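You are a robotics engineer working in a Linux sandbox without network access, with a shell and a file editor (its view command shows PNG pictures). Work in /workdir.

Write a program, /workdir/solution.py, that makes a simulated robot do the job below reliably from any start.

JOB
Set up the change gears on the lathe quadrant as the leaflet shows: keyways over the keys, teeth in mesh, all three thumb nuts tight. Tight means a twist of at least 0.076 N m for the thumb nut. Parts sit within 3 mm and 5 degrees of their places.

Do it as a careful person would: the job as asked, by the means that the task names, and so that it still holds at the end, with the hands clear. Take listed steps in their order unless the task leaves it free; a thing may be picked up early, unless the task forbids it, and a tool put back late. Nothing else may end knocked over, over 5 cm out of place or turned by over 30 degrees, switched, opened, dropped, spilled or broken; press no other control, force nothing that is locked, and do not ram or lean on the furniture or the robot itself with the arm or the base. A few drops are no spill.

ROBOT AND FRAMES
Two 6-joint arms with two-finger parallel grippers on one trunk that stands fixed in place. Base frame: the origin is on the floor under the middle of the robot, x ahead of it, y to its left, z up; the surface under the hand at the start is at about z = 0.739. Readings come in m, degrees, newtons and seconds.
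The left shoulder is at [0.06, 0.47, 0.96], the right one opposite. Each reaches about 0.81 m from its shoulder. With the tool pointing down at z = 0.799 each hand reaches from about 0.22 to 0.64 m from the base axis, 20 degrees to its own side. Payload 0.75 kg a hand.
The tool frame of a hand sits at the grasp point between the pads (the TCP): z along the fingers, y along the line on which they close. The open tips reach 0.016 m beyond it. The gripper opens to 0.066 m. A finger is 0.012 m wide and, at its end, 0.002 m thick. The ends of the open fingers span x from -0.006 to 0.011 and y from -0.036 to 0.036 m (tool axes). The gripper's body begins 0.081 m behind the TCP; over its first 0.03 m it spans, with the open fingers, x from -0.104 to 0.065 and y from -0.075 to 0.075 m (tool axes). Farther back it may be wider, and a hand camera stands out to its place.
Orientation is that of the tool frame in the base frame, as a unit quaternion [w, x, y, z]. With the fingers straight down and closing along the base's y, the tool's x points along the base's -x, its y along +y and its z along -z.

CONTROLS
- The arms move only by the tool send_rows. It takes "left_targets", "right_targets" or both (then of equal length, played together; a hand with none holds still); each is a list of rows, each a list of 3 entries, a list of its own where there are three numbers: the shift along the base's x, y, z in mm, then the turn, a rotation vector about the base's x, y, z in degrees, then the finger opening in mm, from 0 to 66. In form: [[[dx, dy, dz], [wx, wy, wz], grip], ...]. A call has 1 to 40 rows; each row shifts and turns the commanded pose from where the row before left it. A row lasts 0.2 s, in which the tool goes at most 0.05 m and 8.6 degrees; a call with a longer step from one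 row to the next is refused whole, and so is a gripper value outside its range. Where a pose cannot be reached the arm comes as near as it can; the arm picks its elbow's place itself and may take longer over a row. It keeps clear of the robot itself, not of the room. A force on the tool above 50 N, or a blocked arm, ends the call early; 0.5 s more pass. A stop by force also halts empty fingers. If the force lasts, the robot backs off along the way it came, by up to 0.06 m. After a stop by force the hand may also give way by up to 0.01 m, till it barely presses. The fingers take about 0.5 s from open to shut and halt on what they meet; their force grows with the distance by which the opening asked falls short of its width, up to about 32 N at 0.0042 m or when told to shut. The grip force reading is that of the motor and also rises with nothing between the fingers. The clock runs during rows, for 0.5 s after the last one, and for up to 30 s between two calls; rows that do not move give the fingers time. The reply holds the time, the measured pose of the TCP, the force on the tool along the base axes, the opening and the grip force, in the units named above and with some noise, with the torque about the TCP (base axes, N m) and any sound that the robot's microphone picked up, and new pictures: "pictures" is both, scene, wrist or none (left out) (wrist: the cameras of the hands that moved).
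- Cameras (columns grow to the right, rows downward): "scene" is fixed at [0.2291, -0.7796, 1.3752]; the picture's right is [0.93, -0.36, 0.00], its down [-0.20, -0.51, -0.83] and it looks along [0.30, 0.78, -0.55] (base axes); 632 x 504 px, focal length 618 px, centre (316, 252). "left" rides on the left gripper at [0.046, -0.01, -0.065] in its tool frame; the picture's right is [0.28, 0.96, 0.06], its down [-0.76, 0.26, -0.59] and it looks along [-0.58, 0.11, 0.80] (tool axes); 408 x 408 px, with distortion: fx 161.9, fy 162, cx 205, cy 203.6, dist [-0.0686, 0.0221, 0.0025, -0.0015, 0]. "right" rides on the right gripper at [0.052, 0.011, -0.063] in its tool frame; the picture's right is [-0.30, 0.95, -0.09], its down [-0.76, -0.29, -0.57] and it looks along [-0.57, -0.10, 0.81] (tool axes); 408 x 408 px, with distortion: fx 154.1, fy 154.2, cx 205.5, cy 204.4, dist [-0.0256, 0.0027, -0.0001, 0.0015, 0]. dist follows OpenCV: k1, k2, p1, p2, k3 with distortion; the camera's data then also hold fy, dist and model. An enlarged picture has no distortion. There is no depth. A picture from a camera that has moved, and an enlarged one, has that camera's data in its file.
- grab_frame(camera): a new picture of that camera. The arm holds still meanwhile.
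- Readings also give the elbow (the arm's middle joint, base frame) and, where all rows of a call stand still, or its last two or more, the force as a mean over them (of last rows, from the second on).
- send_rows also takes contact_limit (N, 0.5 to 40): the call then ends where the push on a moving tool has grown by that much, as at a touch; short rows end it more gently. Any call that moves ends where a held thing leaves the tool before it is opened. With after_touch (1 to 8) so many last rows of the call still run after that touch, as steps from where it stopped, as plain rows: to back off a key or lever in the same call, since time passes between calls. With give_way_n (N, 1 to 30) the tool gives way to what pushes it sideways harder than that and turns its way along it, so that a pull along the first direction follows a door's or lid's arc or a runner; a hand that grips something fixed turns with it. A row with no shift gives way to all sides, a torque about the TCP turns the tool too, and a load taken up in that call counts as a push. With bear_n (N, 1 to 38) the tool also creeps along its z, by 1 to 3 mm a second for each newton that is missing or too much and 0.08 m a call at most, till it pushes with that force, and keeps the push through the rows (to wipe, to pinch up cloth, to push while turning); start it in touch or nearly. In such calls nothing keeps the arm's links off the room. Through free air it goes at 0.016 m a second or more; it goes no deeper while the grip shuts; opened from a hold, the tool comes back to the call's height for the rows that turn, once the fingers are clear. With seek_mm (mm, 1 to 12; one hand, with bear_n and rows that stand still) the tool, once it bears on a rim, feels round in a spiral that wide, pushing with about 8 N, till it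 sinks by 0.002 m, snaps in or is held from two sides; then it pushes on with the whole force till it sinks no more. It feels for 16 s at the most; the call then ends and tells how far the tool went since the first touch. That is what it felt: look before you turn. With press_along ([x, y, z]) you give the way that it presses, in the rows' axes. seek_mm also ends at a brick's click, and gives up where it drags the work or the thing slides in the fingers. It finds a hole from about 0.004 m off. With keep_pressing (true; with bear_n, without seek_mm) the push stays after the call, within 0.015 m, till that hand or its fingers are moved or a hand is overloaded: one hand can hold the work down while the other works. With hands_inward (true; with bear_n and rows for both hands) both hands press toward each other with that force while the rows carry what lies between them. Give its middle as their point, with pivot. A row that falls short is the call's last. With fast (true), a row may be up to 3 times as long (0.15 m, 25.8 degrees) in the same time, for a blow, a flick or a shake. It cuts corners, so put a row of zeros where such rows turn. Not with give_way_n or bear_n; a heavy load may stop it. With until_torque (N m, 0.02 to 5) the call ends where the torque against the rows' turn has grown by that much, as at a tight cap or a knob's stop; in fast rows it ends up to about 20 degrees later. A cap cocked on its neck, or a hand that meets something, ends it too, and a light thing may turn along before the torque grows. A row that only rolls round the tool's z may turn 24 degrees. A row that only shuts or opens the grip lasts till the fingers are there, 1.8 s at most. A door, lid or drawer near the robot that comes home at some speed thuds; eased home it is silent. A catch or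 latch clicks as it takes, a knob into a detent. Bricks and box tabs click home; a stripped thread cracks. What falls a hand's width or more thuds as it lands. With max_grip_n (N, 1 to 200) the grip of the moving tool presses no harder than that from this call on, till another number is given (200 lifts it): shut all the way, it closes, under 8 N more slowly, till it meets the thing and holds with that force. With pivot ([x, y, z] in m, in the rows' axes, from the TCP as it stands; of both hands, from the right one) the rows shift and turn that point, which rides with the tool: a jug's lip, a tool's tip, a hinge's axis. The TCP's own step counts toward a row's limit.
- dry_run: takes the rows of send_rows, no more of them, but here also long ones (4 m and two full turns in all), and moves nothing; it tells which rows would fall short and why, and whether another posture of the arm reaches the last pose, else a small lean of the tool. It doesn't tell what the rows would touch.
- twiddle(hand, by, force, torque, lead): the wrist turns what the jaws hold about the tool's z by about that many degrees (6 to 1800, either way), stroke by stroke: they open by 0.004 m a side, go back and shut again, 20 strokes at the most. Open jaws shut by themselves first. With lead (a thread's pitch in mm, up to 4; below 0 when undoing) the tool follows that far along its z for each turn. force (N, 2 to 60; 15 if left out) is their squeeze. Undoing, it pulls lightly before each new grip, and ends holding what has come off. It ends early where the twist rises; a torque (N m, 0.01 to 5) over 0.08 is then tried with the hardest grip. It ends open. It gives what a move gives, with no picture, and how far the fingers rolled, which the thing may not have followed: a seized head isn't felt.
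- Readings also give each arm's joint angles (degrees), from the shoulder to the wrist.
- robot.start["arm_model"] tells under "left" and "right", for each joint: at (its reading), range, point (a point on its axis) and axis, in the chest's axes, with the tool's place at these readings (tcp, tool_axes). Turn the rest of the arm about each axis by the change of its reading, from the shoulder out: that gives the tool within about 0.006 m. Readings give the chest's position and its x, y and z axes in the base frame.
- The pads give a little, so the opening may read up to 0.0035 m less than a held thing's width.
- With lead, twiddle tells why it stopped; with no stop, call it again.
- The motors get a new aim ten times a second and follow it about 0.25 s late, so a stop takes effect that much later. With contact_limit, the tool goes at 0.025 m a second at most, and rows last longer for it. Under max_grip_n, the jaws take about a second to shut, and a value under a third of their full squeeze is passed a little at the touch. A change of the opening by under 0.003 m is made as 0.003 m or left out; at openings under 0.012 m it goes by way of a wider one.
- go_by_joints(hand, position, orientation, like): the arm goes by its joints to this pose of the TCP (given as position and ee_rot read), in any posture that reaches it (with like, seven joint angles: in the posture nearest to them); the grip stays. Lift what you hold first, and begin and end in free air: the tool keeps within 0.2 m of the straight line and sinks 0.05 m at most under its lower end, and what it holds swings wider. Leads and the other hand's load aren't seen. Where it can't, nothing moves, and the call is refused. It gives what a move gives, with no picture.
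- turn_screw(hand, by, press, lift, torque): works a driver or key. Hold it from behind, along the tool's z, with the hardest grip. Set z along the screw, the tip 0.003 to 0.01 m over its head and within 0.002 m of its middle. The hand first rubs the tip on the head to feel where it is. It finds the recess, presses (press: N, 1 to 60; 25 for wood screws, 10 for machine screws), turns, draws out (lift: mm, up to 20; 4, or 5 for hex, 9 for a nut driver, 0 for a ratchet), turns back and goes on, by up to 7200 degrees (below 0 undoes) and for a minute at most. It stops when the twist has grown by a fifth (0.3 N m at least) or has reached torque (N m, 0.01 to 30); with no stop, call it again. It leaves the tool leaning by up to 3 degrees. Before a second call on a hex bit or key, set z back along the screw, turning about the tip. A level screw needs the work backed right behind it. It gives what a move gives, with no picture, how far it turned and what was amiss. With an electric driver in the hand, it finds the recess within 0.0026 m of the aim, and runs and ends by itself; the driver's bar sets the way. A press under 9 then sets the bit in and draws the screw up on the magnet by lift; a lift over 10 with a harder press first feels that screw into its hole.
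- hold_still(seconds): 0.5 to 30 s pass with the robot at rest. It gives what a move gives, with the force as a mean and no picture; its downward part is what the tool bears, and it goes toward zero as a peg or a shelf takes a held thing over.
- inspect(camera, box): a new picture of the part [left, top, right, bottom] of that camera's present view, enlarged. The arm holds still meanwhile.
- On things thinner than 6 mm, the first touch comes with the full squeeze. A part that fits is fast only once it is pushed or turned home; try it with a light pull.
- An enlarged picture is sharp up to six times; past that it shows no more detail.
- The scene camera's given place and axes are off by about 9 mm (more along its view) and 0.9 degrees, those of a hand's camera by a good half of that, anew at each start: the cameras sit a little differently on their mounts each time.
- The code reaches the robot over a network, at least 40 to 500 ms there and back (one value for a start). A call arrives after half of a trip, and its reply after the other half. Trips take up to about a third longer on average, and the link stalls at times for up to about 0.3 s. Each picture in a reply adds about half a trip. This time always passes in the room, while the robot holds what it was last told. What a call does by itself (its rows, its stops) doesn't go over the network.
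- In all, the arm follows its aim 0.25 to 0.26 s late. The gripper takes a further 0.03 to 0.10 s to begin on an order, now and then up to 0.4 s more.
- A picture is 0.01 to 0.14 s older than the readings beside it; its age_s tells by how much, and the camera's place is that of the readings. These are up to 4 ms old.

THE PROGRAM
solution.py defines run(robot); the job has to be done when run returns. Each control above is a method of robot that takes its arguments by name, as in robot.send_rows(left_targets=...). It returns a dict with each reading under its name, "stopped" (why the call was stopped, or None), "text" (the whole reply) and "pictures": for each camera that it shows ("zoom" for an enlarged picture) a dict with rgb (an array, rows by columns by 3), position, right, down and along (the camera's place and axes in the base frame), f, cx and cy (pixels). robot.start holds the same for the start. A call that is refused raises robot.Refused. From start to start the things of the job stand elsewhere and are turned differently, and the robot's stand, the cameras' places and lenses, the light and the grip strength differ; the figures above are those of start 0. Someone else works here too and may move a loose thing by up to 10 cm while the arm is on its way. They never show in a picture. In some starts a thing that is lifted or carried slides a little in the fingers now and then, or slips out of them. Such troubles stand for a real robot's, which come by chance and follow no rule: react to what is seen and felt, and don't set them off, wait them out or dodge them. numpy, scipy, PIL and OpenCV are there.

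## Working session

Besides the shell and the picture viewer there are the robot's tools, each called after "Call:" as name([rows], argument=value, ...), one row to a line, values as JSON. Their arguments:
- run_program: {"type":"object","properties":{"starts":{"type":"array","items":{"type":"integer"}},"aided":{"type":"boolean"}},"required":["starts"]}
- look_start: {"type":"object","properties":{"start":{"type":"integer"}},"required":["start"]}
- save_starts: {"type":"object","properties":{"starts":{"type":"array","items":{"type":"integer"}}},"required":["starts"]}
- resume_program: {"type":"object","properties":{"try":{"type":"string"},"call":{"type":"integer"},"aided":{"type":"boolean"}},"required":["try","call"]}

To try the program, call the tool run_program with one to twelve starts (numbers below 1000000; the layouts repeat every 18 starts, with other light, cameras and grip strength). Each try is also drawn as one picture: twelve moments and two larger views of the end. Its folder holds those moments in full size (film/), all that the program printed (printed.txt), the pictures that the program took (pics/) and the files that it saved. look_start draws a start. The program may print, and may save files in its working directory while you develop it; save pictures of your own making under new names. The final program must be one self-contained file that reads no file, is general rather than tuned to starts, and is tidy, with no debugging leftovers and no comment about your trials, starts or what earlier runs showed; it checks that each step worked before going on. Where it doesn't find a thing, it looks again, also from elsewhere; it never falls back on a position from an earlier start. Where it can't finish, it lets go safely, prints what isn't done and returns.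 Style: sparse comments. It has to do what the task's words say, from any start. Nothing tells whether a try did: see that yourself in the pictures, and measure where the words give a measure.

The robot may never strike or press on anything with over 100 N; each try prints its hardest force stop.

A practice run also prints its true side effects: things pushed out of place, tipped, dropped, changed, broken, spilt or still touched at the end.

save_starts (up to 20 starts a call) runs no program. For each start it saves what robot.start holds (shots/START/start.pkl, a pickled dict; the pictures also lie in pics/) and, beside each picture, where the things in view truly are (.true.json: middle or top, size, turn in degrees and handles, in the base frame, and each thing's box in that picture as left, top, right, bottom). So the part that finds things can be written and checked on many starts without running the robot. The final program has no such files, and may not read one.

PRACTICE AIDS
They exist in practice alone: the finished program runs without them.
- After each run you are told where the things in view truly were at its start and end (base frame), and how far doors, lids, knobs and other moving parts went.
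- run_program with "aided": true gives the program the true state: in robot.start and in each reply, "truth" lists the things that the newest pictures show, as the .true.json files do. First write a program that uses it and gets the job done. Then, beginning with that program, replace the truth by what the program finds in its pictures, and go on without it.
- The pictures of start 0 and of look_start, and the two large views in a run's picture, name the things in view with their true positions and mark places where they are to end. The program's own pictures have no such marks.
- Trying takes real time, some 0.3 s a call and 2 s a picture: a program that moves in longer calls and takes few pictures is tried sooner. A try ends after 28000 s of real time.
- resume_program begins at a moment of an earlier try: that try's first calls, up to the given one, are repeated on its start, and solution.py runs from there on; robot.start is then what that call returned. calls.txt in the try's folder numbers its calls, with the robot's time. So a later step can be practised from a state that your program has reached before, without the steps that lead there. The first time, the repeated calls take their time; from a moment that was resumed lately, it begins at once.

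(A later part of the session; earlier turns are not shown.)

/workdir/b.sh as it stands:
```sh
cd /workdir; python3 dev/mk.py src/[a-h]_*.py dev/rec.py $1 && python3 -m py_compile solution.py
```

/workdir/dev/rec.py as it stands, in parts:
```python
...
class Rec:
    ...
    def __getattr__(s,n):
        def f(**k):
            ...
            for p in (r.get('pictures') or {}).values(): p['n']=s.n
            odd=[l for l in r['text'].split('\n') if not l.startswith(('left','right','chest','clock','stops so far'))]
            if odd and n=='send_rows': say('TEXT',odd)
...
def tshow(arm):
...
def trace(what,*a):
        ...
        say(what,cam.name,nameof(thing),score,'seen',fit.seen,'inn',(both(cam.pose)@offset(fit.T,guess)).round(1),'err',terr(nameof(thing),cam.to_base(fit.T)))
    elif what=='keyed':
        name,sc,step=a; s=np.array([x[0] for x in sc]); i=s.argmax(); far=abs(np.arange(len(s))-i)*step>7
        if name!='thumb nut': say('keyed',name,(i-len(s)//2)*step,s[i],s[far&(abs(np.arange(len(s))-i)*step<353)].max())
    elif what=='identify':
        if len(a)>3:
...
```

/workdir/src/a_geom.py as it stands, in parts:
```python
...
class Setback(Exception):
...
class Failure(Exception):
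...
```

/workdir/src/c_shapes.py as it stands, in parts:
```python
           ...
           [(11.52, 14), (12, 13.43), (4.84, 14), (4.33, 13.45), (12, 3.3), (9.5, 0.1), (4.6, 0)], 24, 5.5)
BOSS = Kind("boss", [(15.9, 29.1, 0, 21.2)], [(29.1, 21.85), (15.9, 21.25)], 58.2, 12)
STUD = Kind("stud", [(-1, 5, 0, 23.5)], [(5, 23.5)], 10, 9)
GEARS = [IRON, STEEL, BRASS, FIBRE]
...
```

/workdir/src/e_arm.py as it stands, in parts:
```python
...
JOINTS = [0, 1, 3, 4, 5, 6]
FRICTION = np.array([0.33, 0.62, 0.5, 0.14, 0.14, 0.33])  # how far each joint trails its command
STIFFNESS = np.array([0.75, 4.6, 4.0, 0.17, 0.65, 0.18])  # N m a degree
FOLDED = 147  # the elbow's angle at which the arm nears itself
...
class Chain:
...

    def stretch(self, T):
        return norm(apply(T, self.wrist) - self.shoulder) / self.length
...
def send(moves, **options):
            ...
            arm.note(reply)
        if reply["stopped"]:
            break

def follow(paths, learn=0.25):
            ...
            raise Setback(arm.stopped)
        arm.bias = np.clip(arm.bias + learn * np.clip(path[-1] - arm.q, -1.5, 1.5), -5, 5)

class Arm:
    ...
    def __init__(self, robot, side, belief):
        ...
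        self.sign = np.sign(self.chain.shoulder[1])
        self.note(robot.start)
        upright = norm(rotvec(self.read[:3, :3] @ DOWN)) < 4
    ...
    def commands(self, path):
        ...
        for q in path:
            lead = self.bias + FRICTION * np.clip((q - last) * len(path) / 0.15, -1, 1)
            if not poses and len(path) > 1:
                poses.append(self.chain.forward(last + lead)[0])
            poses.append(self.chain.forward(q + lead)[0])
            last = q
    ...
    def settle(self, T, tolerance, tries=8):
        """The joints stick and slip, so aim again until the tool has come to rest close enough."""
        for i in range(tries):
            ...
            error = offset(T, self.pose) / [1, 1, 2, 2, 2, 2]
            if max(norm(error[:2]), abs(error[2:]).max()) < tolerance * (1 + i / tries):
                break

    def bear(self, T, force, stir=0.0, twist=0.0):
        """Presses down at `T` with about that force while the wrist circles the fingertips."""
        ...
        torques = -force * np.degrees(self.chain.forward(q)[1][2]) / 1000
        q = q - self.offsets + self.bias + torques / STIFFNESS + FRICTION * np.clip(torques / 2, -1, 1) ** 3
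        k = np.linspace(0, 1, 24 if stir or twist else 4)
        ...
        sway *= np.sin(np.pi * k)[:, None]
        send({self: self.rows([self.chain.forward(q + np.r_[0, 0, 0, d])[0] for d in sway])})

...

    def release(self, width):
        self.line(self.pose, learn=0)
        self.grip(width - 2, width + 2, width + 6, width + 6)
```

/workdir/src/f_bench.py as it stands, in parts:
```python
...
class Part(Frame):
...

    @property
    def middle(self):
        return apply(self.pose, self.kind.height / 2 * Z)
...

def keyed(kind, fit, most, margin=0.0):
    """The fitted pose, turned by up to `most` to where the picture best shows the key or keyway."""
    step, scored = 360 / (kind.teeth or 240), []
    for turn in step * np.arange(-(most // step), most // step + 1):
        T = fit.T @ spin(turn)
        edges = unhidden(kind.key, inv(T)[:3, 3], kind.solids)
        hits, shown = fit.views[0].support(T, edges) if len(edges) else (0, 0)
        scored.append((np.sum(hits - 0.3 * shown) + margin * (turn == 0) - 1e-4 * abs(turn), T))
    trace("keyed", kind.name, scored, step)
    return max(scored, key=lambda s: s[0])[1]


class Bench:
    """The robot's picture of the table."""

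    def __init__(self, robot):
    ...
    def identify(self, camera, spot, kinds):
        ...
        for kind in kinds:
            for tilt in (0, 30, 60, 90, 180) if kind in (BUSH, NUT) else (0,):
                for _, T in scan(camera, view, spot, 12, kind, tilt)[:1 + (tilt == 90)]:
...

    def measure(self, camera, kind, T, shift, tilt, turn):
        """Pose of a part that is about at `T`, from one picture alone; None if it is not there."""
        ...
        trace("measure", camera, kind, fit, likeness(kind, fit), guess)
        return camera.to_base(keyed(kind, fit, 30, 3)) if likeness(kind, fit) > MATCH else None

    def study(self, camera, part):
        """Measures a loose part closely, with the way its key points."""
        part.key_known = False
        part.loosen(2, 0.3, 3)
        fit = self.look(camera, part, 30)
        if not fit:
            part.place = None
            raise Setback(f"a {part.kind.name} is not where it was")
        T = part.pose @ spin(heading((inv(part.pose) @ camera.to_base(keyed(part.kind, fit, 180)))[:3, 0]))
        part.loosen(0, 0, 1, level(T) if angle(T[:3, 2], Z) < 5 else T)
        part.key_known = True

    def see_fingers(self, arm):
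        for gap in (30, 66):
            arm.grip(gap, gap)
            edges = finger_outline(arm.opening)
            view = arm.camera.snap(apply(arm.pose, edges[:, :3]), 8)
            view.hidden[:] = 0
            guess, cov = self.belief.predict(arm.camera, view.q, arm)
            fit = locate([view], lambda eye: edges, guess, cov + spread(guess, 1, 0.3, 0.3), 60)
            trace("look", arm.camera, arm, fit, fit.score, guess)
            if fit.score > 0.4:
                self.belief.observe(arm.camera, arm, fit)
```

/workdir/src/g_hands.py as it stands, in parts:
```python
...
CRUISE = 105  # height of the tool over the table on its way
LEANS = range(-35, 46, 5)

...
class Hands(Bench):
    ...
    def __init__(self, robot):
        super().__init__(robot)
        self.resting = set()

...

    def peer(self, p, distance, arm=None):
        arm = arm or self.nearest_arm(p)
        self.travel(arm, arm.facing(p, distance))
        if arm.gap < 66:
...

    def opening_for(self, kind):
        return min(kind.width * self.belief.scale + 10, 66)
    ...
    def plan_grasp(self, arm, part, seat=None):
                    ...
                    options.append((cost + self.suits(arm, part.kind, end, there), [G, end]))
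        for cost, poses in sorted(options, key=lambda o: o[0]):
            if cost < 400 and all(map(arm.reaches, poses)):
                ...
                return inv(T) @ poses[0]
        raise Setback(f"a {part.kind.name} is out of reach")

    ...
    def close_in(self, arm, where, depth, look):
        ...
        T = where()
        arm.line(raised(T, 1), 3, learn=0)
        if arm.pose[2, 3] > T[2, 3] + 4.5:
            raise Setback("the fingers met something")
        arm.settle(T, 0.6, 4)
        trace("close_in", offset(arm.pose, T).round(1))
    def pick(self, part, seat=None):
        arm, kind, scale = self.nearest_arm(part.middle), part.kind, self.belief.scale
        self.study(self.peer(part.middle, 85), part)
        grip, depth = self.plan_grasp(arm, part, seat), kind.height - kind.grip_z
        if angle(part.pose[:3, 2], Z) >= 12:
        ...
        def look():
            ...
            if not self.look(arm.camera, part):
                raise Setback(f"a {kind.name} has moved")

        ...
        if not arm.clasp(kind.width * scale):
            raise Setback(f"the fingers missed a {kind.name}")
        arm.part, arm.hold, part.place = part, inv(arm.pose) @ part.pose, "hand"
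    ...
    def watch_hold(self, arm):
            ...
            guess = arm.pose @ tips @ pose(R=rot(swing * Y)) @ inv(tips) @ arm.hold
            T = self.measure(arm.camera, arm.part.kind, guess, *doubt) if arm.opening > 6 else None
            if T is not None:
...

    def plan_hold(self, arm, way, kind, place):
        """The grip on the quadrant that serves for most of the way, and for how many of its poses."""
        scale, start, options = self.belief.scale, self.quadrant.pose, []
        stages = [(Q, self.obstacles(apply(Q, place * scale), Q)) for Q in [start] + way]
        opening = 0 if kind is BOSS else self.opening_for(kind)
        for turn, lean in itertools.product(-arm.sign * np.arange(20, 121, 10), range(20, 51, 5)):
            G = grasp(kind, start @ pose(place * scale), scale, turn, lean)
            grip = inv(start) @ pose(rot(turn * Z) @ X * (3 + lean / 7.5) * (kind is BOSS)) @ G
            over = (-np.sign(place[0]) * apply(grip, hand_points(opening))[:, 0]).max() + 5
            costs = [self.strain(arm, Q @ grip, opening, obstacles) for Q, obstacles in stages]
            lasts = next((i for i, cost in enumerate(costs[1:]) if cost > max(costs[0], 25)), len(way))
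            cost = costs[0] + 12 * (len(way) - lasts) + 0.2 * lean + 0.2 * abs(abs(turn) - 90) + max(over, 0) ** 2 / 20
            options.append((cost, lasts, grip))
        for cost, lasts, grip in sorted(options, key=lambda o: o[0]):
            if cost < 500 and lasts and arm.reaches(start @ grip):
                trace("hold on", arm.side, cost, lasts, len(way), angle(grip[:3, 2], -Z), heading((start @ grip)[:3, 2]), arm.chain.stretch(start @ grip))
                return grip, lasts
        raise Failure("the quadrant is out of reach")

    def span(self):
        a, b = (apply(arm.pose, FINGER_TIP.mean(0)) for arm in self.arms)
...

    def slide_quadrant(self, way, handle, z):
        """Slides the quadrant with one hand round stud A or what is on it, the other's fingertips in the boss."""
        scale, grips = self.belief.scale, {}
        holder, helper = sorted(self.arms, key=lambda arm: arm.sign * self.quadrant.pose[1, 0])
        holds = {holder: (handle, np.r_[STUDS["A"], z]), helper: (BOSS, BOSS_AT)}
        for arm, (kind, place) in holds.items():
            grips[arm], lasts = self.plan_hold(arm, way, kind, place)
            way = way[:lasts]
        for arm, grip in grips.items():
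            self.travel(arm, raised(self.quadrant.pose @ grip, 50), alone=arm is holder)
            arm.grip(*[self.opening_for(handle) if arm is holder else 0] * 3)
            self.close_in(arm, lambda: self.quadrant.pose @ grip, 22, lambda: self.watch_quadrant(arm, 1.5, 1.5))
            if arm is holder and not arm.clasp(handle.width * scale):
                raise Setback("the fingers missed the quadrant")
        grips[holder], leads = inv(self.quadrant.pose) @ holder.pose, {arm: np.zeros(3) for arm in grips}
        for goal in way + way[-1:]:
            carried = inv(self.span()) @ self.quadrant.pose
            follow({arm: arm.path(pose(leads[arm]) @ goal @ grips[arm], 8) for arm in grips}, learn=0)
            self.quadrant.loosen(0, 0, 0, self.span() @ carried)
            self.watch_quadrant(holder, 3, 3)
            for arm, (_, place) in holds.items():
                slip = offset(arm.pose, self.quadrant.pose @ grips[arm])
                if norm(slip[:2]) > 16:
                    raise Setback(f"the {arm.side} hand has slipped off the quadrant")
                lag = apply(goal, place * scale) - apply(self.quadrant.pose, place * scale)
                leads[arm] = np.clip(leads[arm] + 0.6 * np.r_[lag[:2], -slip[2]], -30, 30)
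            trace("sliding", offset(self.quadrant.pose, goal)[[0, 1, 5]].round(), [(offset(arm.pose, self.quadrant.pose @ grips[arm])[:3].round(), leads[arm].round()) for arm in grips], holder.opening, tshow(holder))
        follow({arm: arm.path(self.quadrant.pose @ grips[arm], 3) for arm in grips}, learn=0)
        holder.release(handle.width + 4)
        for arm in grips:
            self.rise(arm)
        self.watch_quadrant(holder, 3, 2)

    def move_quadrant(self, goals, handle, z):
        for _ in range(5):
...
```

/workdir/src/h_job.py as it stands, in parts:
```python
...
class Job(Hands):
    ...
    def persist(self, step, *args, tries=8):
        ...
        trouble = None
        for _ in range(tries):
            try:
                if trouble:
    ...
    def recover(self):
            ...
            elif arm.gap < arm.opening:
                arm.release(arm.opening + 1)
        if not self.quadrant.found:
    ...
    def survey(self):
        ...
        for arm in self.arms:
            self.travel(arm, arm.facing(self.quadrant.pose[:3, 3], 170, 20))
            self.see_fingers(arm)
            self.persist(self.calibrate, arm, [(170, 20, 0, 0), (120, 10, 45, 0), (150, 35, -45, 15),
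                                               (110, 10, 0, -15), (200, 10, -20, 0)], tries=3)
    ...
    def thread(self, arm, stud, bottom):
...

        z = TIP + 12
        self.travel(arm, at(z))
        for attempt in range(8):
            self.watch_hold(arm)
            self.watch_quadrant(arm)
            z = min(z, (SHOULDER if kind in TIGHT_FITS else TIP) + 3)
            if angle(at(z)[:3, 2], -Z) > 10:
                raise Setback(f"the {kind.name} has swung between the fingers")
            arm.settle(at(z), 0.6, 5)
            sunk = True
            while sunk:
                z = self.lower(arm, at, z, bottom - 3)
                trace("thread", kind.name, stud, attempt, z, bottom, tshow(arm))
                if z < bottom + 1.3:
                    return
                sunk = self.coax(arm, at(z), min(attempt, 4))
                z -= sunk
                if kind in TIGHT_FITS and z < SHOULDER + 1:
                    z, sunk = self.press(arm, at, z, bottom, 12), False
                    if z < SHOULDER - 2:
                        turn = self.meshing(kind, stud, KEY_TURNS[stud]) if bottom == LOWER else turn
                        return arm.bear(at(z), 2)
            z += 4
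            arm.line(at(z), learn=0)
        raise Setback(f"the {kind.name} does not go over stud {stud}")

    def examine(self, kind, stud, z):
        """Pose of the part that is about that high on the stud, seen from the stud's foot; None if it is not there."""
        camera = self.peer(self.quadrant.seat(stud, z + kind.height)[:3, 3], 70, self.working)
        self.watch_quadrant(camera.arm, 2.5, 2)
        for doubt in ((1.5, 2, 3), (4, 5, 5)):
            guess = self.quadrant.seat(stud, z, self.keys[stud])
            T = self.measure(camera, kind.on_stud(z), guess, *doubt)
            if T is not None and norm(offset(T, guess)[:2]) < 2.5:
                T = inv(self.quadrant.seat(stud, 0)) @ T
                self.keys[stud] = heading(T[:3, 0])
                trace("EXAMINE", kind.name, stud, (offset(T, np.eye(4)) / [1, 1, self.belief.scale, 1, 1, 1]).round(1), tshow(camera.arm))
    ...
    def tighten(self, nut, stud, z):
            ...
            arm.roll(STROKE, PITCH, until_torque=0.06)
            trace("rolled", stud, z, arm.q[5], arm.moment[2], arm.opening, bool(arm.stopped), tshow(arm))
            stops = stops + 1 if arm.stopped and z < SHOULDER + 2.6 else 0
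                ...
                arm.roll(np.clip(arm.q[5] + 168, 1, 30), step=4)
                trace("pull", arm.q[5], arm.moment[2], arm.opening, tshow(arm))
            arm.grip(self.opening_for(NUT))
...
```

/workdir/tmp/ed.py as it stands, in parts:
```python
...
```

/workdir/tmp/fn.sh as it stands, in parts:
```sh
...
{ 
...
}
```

Call:
run_program(starts=[2], aided=true)

```text
start 2: the program ran to its end; ended at 29 s after 10 calls; force stops 0; side effects: none; picture: runs/040_start2/film.png
truly, at the start (base frame, m): lathe quadrant middle [0.555, 0.04, 0.764], turned -82.0 degrees; keyed bush middle [0.48, 0.45, 0.762], turned -2.0 degrees; keyed bush middle [0.608, 0.499, 0.751], turned -20.0 degrees; keyed bush middle [0.444, 0.3, 0.762], turned -52.0 degrees; small steel gear middle [0.615, 0.409, 0.762], turned 41.0 degrees; large iron gear middle [0.649, -0.223, 0.762], turned -72.0 degrees; small brass gear middle [0.624, -0.134, 0.762], turned -156.0 degrees; large fibre gear middle [0.606, 0.317, 0.762], turned -90.0 degrees; gear spacer middle [0.537, 0.37, 0.762], turned 175.0 degrees; gear spacer middle [0.565, -0.198, 0.762], turned -164.0 degrees; thumb nut middle [0.468, -0.148, 0.757], turned -142.0 degrees; thumb nut middle [0.635, -0.343, 0.746], turned -58.0 degrees; thumb nut middle [0.503, -0.287, 0.757], turned -172.0 degrees
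truly, at the end (base frame, m): lathe quadrant middle [0.555, 0.04, 0.764], turned -82.0 degrees; keyed bush middle [0.48, 0.45, 0.762], turned -2.0 degrees; keyed bush middle [0.608, 0.499, 0.751], turned -20.0 degrees; keyed bush middle [0.444, 0.3, 0.762], turned -52.0 degrees; small steel gear middle [0.615, 0.409, 0.762], turned 41.0 degrees; large iron gear middle [0.649, -0.223, 0.762], turned -72.0 degrees; small brass gear middle [0.624, -0.134, 0.762], turned -156.0 degrees; large fibre gear middle [0.606, 0.317, 0.762], turned -90.0 degrees; gear spacer middle [0.537, 0.37, 0.762], turned 175.0 degrees; gear spacer middle [0.565, -0.198, 0.762], turned -164.0 degrees; thumb nut middle [0.468, -0.148, 0.757], turned -142.0 degrees; thumb nut middle [0.635, -0.343, 0.746], turned -58.0 degrees; thumb nut middle [0.503, -0.287, 0.757], turned -172.0 degrees
truly, parts that move: brown postal box left front ear turns from 90 (shut) to 0 (open) degrees: 0 at the start, 0 to 0 on the way, 0 at the end; brown postal box left side turns from 90 (shut) to 0 (open) degrees: 0 at the start, 0 to 0 on the way, 0 at the end; brown postal box inner wall turns from 90 (shut) to 0 (open) degrees: 0 at the start, 0 to 0 on the way, 0 at the end; brown postal box left lid wing turns from 90 (shut) to 0 (open) degrees: 0 at the start, 0 to 0 on the way, 0 at the end; brown postal box left back ear turns from 90 (shut) to 0 (open) degrees: 0 at the start, 0 to 0 on the way, 0 at the end
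```

```bash
cd /workdir; cat runs/040_start2/out.txt | cut -c1-420
```

```text
(0, -200, 0) [0.265, -0.3168, 1.0754] None ["right joints allow a turn about the tool's z of: [130.0, -210.0]"] ["right joints allow a turn about the tool's z of"]
(0, 0, -150) [0.2629, -0.3196, 0.9288] None ["right joints allow a turn about the tool's z of: [140.0, -210.0]"] ["right joints allow a turn about the tool's z of"]
(-150, -50, 0) [0.1215, -0.3672, 0.9281] None ["right hand out of reach, approached as far as the arm can: row 10 (row 10: the arm would meet the robot's body; short by 0.007 m and 0.0 degrees)", "right joints allow a turn about the tool's z of: [110.0, -230.0]"] ['right hand out of reach, approached as far as the arm can', "right joints allow a turn about the tool's z of"]
(0, 0, 0) [0.1213, -0.3676, 0.9284] None ['left_mean force: [1.96, -2.7, 1.97]', 'right_mean force: [3.6, 3.54, 1.55]', "right joints allow a turn about the tool's z of: [110.0, -230.0]"] ['left_mean force', 'right_mean force', "right joints allow a turn about the tool's z of"]
(150, 50, 0) [0.2637, -0.3202, 0.9242] None ["right joints allow a turn about the tool's z of: [140.0, -210.0]"] ["right joints allow a turn about the tool's z of"]
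(500, 0, 0) [0.6167, -0.3158, 0.9162] None ['right hand out of reach, approached as far as the arm can: row 15 (row 15: the arm is stretched; short by 0.025 m and 0.0 degrees)', "right joints allow a turn about the tool's z of: [160.0, -190.0]"] ['right hand out of reach, approached as far as the arm can', "right joints allow a turn about the tool's z of"]
(-500, 0, 0) [0.1218, -0.3173, 0.9283] None ["right joints allow a turn about the tool's z of: [100.0, -240.0]"] ["right joints allow a turn about the tool's z of"]
(0, 300, 0) [0.1226, -0.0239, 0.9199] None ["right joints allow a turn about the tool's z of: [90.0, -250.0]"] ["right joints allow a turn about the tool's z of"]
(-200, 0, 0) [-0.0768, -0.0224, 0.9201] None ["right joints allow a turn about the tool's z of: [60.0, -140.0]"] ["right joints allow a turn about the tool's z of"]
(200, 0, 0) [0.1183, -0.023, 0.9175] None ["right joints allow a turn about the tool's z of: [90.0, -250.0]"] ["right joints allow a turn about the tool's z of"]
```

```bash
cd /workdir/tmp
cat > e.py <<'E'
from ed import *
sub('e','''FRICTION = np.array([0.33, 0.62, 0.5, 0.14, 0.14, 0.33])  # how far each joint trails its command
''','''FRICTION = np.array([0.3, 0.73, 0.46, 0.12, 0.12, 0.3])  # how far each joint trails its command
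SAG = np.array([0, 4.6, 1.5, 6.7, 3.6, 0])  # degrees for each metre of the hand's lever
''')
sub('e','''    def stretch(self, T):''','''    def sag(self, q):
        T, J = self.forward(q)
        levers = np.degrees((lever(T[:3, :3] @ [-30, 0, -100]) @ J)[2]) / 1000
        levers[1] -= 0.88 * levers[2]
        return SAG * levers

    def stretch(self, T):''')
between('e','''        self.note(robot.start)''','''    @property
    def offsets''','''        self.bias, self.part, self.hold = np.zeros(6), None, None
        self.note(robot.start)
        self.command, self.gap = self.order(self.q), min(self.opening, 66)
        self.camera = Camera(robot, side, belief, self)

    def note(self, reply):
        get = lambda name: np.array(reply[f"{self.side}_{name}"])
        self.read = pose(get("position") * 1000, Rotation.from_quat(np.roll(get("ee_rot"), -1)).as_matrix())
        self.q = self.chain.inverse(self.read, get("joint angles")[JOINTS])
        self.opening, self.stopped = get("opening") * 1000, reply.get("stopped")
        self.short = any(key.startswith(f"{self.side} hand out of reach") for key in reply)
        if self.stopped or self.short:
            self.command = self.read if self.stopped else self.order(self.q)

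    def order(self, q):
        """The pose to command so that the soft joints come to these angles."""
        return self.chain.forward(q + self.chain.sag(q) + self.bias)[0]

''')
sub('e','lead = self.bias + FRICTION','lead = FRICTION')
sub('e','self.chain.forward(last + lead)[0]','self.order(last + lead)')
sub('e','self.chain.forward(q + lead)[0]','self.order(q + lead)')
sub('e','q - self.offsets + self.bias + torques','q - self.offsets + torques')
sub('e','self.chain.forward(q + np.r_[0, 0, 0, d])[0]','self.order(q + np.r_[0, 0, 0, d])')
sub('e','''        arm.bias = np.clip(arm.bias + learn''','''        if not arm.short:
            arm.bias = np.clip(arm.bias + learn''')
sub('e','''        if reply["stopped"]:
''','''        if any(arm.stopped or arm.short for arm in arms):
''')
sub('e','''tolerance * (1 + i / tries):
                break
''','''tolerance * (1 + i / tries):
                break
        return norm(error[:3])
''')
sub('e','''close enough."""''','''close enough. Gives the miss."""''')
sub('dev/rec.py','''if not l.startswith(('left','right','chest','clock','stops so far'))]''','''if not l.startswith(('left_','right_','left joints','right joints','chest','clock','stops so far'))]''')
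sub('c','''STUD = Kind(''','''WALL = Kind("wall of the boss", [(-1, 6.6, 0, 21.2)], [(6.6, 21.2)], 14.5, 14.5)
STUD = Kind(''')
sub('c','(15.9, 21.25)], 58.2, 12)','(15.9, 21.25)], 58.2, 0)')
between('f','def keyed','class Bench','''def keyed(kind, fit, most, margin=0.0):
    """The fitted pose, turned by up to `most` to where the picture best shows the key, and how clearly it does."""
    step, scored = 360 / (kind.teeth or 240), []
    for turn in step * np.arange(-round(most / step), round(most / step) + 1):
        T = fit.T @ spin(turn)
        edges = unhidden(kind.key, inv(T)[:3, 3], kind.solids)
        hits, shown = fit.views[0].support(T, edges) if len(edges) else (0, 0)
        scored.append((np.sum(hits - 0.3 * shown) + margin * (turn == 0) - 1e-4 * abs(turn), turn))
    best, turn = max(scored)
    rival = max(score for score, other in scored if abs(wrap(other - turn)) > 9)
    trace("keyed", kind.name, turn, best, rival)
    return fit.T @ spin(turn), best - rival


''')
sub('f','kind, T, shift, tilt, turn):','kind, T, shift, tilt, turn, key=30):')
sub('f','keyed(kind, fit, 30, 3))','keyed(kind, fit, key, 3)[0])')
between('f','    def study','    def see_fingers','''    def study(self, camera, part):
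        """Measures a loose part closely. Tells whether it is clear which way its key points."""
        part.key_known = False
        part.loosen(2, 0.3, 3)
        fit = self.look(camera, part, 30)
        if not fit:
            part.place = None
            raise Setback(f"the {part.kind.name} is not where it was")
        key, clarity = keyed(part.kind, fit, 180)
        T = part.pose @ spin(heading((inv(part.pose) @ camera.to_base(key))[:3, 0]))
        part.loosen(0, 0, 1, level(T) if angle(T[:3, 2], Z) < 5 else T)
        part.key_known = True
        return part.kind is NUT or clarity > 3

''')
between('f','    def see_fingers',None,'''    def see_fingers(self, arm):
        """Measures where the fingers are before the hand's camera. Tells whether they were seen well."""
        for gap in (30, 66):
            arm.grip(gap, gap)
            edges = finger_outline(arm.opening)
            view = arm.camera.snap(apply(arm.pose, edges[:, :3]), 12)
            view.hidden[:] = 0
            guess, cov = self.belief.predict(arm.camera, view.q, arm)
            cov += spread(guess, 1, 0.3, 0.3)
            starts = [guess] + [pose(p, guess) for p in around(guess[:3, 3], 1.4 * np.sqrt(cov.diagonal()[:3]))]
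            fit = max((locate([view], lambda eye: edges, T, cov, 20) for T in starts), key=lambda f: f.merit)
            trace("look", arm.camera, arm, fit, fit.score, guess)
            if fit.score < 0.62:
                return False
            self.belief.observe(arm.camera, arm, fit)
        return True
''')
sub('g','''    def peer(self, p, distance, arm=None):
        arm = arm or self.nearest_arm(p)
        self.travel(arm, arm.facing(p, distance))''','''    def peer(self, p, distance, arm=None, sway=0):
        arm = arm or self.nearest_arm(p)
        self.travel(arm, arm.facing(p, distance, 0, 3 * sway, sway))''')
sub('g','''        self.study(self.peer(part.middle, 85), part)
''','''        for sway in (0, 15, -15):
            if self.study(self.peer(part.middle, 85, arm, sway), part):
                break
''')
sub('g','''        arm.line(raised(T, 1), 3, learn=0)
        if arm.pose[2, 3] > T[2, 3] + 4.5:
            raise Setback("the fingers met something")
''','''        for dz in (1, -2):
            arm.line(raised(T, dz), 3, learn=0)
            if arm.pose[2, 3] < T[2, 3] + 4.5:
                break
        else:
            raise Setback("the fingers met something")
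''')
sub('g','f"a {kind.name} has moved"','f"the {kind.name} has moved"')
sub('g','missed a {kind.name}','missed the {kind.name}')
sub('g','f"a {part.kind.name} is out','f"the {part.kind.name} is out')
sub('g','guess, *doubt) if arm.opening','guess, *doubt, 180) if arm.opening')
between('g','    def plan_hold','    def span','''    def plan_hold(self, arm, way, kind, place):
        """The grip on the quadrant that serves for most of the way, and for how many of its poses."""
        scale, start, opening, options = self.belief.scale, self.quadrant.pose, self.opening_for(kind), []
        stages = [(Q, self.obstacles(apply(Q, place * scale), Q)) for Q in [start] + way]
        for turn, lean, aside in itertools.product(range(20, 121, 10), range(20, 51, 5),
                                                   (-21.3, 21.3) if kind is WALL else (0,)):
            G = grasp(kind, start @ pose(place * scale), scale, -arm.sign * turn, lean) @ pose(aside * scale * Y)
            grip = inv(start) @ G
            trespass = max((arm.sign * (start[1, 3] - apply(G, hand_points(opening))[:, 1])).max() + 10, 0)
            costs = [self.strain(arm, Q @ grip, opening, obstacles) for Q, obstacles in stages]
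            lasts = next((i for i, cost in enumerate(costs[1:]) if cost > max(costs[0], 25)), len(way))
            cost = costs[0] + 12 * (len(way) - lasts) + 0.3 * lean + 0.15 * abs(turn - 80) + trespass ** 2 / 20
            options.append((cost, lasts, grip))
        for cost, lasts, grip in self.ranked(options):
            if cost < 500 and lasts and arm.reaches(start @ grip):
                trace("hold on", arm.side, cost, lasts, len(way), angle(grip[:3, 2], -Z), heading((start @ grip)[:3, 2]), arm.chain.stretch(start @ grip))
                return grip, lasts
        raise Failure("the quadrant is out of reach")

''')
sub('g','''        for cost, poses in sorted(options, key=lambda o: o[0]):''','''        for cost, poses in self.ranked(options):''')
sub('g','''    def opening_for''','''    def ranked(self, options):
        """The options by their cost, shuffled more with each setback in a row so that a try is not just repeated."""
        luck = np.random.default_rng(self.setbacks)
        return sorted(options, key=lambda option: option[0] + 4 * self.setbacks * luck.random())

    def opening_for''')
sub('g','self.resting = set()','self.resting, self.setbacks = set(), 0')
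sub('h','''        for _ in range(tries):
            try:''','''        for self.setbacks in range(tries):
            try:''')
between('g','    def slide_quadrant','    def move_quadrant','''    def slide_quadrant(self, way, handle, z):
        """Slides the quadrant with one hand on stud A or what is on it, and the other on the wall of the boss."""
        first, second = sorted(self.arms, key=lambda arm: arm.sign * self.quadrant.pose[1, 0])
        holds, grips = {first: (handle, np.r_[STUDS["A"], z]), second: (WALL, BOSS_AT)}, {}
        for arm, hold in holds.items():
            grips[arm], lasts = self.plan_hold(arm, way, *hold)
            way = way[:lasts]
        for arm, (kind, _) in holds.items():
            self.travel(arm, raised(self.quadrant.pose @ grips[arm], 50), alone=arm is first)
            arm.grip(self.opening_for(kind))
            self.close_in(arm, lambda: self.quadrant.pose @ grips[arm], 22 if arm is first else 9,
                          lambda: self.watch_quadrant(arm, 1.5, 1.5))
            if not arm.clasp(kind.width * self.belief.scale):
                raise Setback(f"the fingers missed the {kind.name}")
            grips[arm] = inv(self.quadrant.pose) @ arm.pose
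        leads = {arm: np.zeros(3) for arm in grips}
        for goal in way + way[-1:]:
            carried = inv(self.span()) @ self.quadrant.pose
            follow({arm: arm.path(pose(leads[arm]) @ goal @ grip, 8) for arm, grip in grips.items()}, learn=0)
            self.quadrant.loosen(0, 0, 0, self.span() @ carried)
            self.watch_quadrant(first, 2, 2)
            trace("sliding", offset(self.quadrant.pose, goal)[[0, 1, 5]].round(), *[(offset(arm.pose, self.quadrant.pose @ grips[arm])[:3].round(), leads[arm].round(), arm.opening.round(1)) for arm in grips])
            if any(arm.short or norm(offset(arm.pose, self.quadrant.pose @ grips[arm])[:3]) > 9 for arm in grips):
                break
            for arm, grip in grips.items():
                leads[arm] = np.clip(leads[arm] + 0.6 * offset(goal @ grip, arm.pose)[:3], -LEAD, LEAD)
        follow({arm: arm.path(arm.pose, 3) for arm in grips}, learn=0)
        for arm in grips:
            arm.release()
            self.rise(arm)
        self.watch_quadrant(first, 3, 2)

''')
sub('g','LEANS = range','LEAD = np.array([30, 30, 5])  # how far a hand that drags may be sent ahead\nLEANS = range')
sub('e','''    def release(self, width):
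        self.line(self.pose, learn=0)
        self.grip(width - 2, width + 2, width + 6, width + 6)''','''    def release(self):
        self.line(self.pose, learn=0)
        self.grip(*self.opening + np.array([-1, 3, 7, 7]))''')
sub('g','arm.release(arm.opening + 1)','arm.release()')
sub('h','arm.release(arm.opening + 1)','arm.release()')
sub('h','''            self.travel(arm, arm.facing(self.quadrant.pose[:3, 3], 170, 20))
            self.see_fingers(arm)
''','''            if not any(self.see_fingers(self.peer(self.quadrant.pose[:3, 3] + dx * X, 170, arm).arm)
                       for dx in (-120, -190, -50, 20)):
                raise Failure(f"the {arm.side} camera does not show the fingers")
''')
between('h','''        z = TIP + 12
        self.travel''','    def examine','''        z = TIP + 12
        self.travel(arm, at(z))
        for attempt in range(8):
            self.watch_hold(arm)
            self.watch_quadrant(arm)
            if angle(at(z)[:3, 2], -Z) > 10:
                raise Setback(f"the {kind.name} has swung between the fingers")
            if z > TIP + 5:
                arm.settle(at(TIP + 5), 1.3, 3)
            z = min(z, (SHOULDER if kind in TIGHT_FITS else TIP) + 3.3)
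            sunk = arm.settle(at(z), 0.6, 6) < 1.8
            while sunk:
                z = self.lower(arm, at, z, bottom - 3)
                trace("thread", kind.name, stud, attempt, z, bottom, tshow(arm))
                if z < bottom + 1.3:
                    return
                sunk = self.coax(arm, at(z), min(attempt, 4))
                z -= sunk
                if kind in TIGHT_FITS and z < SHOULDER + 1:
                    z, sunk = self.press(arm, at, z, SHOULDER, 12), False
                    if z < SHOULDER - 2 and self.engaged(arm):
                        turn = self.meshing(kind, stud, KEY_TURNS[stud]) if bottom == LOWER else turn
                        self.lower(arm, at, z, bottom - 3)
                        return
            z = max(z, SHOULDER if kind in TIGHT_FITS else 0) + 5
            arm.line(at(z), learn=0)
        raise Setback(f"the {kind.name} does not go over stud {stud}")

    def engaged(self, arm):
        """Tells whether the held part has gone onto the bush, rather than tipped between the fingers."""
        self.watch_hold(arm)
        T = inv(self.quadrant.pose) @ arm.pose @ arm.hold
        trace("engaged", T[2, 3] / self.belief.scale, angle(T[:3, 2], Z))
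        return T[2, 3] / self.belief.scale < SHOULDER - 1 and angle(T[:3, 2], Z) < 5

''')
sub('h','arm.q[5], arm.moment[2], arm.opening, bool','arm.q[5], RB.last[arm.side + "_moment"][2], arm.opening, bool')
sub('h','arm.q[5], arm.moment[2], arm.opening, tshow','arm.q[5], RB.last[arm.side + "_moment"][2], arm.opening, tshow')
sub('f','for tilt in (0, 30, 60, 90, 180) if kind in (BUSH, NUT) else (0,):','for tilt in (0, 20) if kind.teeth else (0, 30, 60, 90, 180)[:5 - (kind is SPACER)]:')
between('dev/rec.py',"    elif what=='keyed':","    elif what=='identify':","    elif what=='keyed' and (a[0]=='thumb nut' or a[1]==0 and a[2]-a[3]>2.9): pass\n")
E
python3 e.py; cat > t.py <<'E'
from fake import *
import time
for run in ['039_start%d'%i for i in (0,1,3,7,9,12)]:
    L=[]; f=open(f'runs/{run}/log.pkl','rb')
    while not L or L[-1][1]<40: L.append(pickle.load(f))
    class R:
        start=full(L[0][3]); Refused=KeyError
    j=Job(R()); builtins.trace=lambda w,c,a,fit,s,g: print(f'{s:.2f}',end=' ')
    for arm in j.arms:
        ns=[e[1] for e in L if e[0]=='fit' and e[3]['name']==arm.side]; E={e[1]:e[3] for e in L if e[0]!='fit'}
        q=[E[ns[0]-1],full(E[ns[0]]),E[ns[1]-1],full(E[ns[1]])]
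        R.send_rows=R.inspect=lambda s,**k: q.pop(0)
        t=time.time(); print(j.see_fingers(arm),j.belief.x[arm.camera.block].round(1),round(time.time()-t,1),end=' | ')
    print()
for n in (0,5,6,7,9,10,12,15,17):
    j=fake(n); print('\n',n,end=' ')
    def sl(way,handle,z):
        j.parts=[p for p in j.parts if p.place=='table' and (j.board_gap(p.middle)<-10 or min(norm(apply(T,FOOTPRINT)[:,:2]-p.middle[:2],axis=1).min() for T in way)>37)]
        for arm,k,p in((j.arms[0],handle,np.r_[STUDS['A'],z]),(j.arms[1],WALL,BOSS_AT)): way=way[:j.plan_hold(arm,way,k,p)[1]]
        j.quadrant.put(way[-1],1,1,1)
    builtins.trace=lambda w,s,c,l,m,lean,h,st: print(f'{s[0]} c{c:.0f} {l}/{m} l{lean:.0f} h{h:.0f} s{st:.2f}',end='|')
    j.slide_quadrant=sl; j.clear_way=j.locate_parts=lambda *a:0
    j.draw_near(); print(' BACK ',end='')
    for k,s,z in LEAFLET: j.quadrant.fitted.append((k,np.r_[STUDS[s],min(z,SHOULDER)]))
    j.put_back()
E
python3 t.py
```

```text
0.83 0.82 True [ 2.  -1.5 -1.3 -0.1  0.  -0.1] 0.8 | 0.85 0.82 True [ 2.3 -4.2  6.5  0.1  0.4  0.1] 0.9 | 
0.71 0.78 True [  8.4  -9.1 -12.1   0.3   0.1   0. ] 0.8 | 0.81 0.74 True [ 5.4 -1.5 -9.2  0.3  0.2 -0.1] 0.8 | 
0.85 0.81 True [ 5.4 -3.2 -3.3  0.2  0.2  0. ] 0.8 | 0.87 0.84 True [ 4.5  1.9 -8.8  0.1  0.1 -0.2] 0.8 | 
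0.85 0.84 True [ 2.7 -2.1 -1.3  0.2  0.3 -0.2] 0.8 | 0.81 0.85 True [  5.    3.5 -10.9   0.1   0.2  -0.4] 0.8 | 
0.86 0.83 True [-0.5 -2.2  2.7  0.1  0.2 -0.2] 0.8 | 0.80 0.79 True [ 3.3  2.1 -1.6  0.2  0.1 -0.2] 0.8 | 
0.81 0.79 True [ 0.9  1.9  7.8  0.1 -0.1 -0.4] 0.8 | 0.87 0.84 True [-3.2 -2.5 -0.2  0.2 -0.1  0. ] 0.8 | 

 0 l c8 8/8 l25 h-80 s0.89|r c10 8/8 l30 h80 s0.92| BACK l c8 8/8 l25 h-80 s0.65|r c8 8/8 l20 h90 s0.59|
 5 l c12 8/8 l35 h-70 s0.92|r c7 8/8 l20 h80 s0.92| BACK l c8 8/8 l25 h-80 s0.67|r c6 8/8 l20 h80 s0.59|
 6 l c15 9/9 l50 h-80 s0.91|r c17 9/9 l35 h40 s0.92| BACK l c9 9/9 l30 h-80 s0.64|r c12 9/9 l35 h70 s0.57|
 7 l c10 7/7 l25 h-90 s0.89|r c13 7/7 l35 h70 s0.92| BACK l c10 7/7 l25 h-90 s0.67|r c9 7/7 l30 h80 s0.65|
 9 l c17 8/8 l45 h-60 s0.91|r c18 8/8 l35 h120 s0.90| BACK l c12 8/8 l40 h-80 s0.63|r c19 8/8 l40 h120 s0.55|
 10 l c8 8/8 l20 h-90 s0.90|r c14 8/8 l35 h60 s0.91| BACK l c8 8/8 l20 h-90 s0.68|r c9 8/8 l25 h90 s0.60|
 12 l c14 8/8 l40 h-70 s0.91|r c8 8/8 l20 h90 s0.90| BACK l c9 8/8 l30 h-80 s0.62|r c6 8/8 l20 h80 s0.62|
 15 l c14 9/9 l35 h-60 s0.92|r c10 9/9 l30 h80 s0.92| BACK l c9 9/9 l30 h-80 s0.65|r c6 9/9 l20 h80 s0.57|
 17 l c9 7/7 l25 h-90 s0.82|r c15 7/7 l35 h60 s0.92| BACK l c9 7/7 l25 h-90 s0.65|r c11 7/7 l30 h70 s0.65|/workdir/tmp/fake.py:20: RuntimeWarning: overflow encountered in multiply
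  o,i=(cv2.distanceTransform(m,cv2.DIST_L2,5) for m in (free,1-free)); j.board_map=CELL*(o-i)
```

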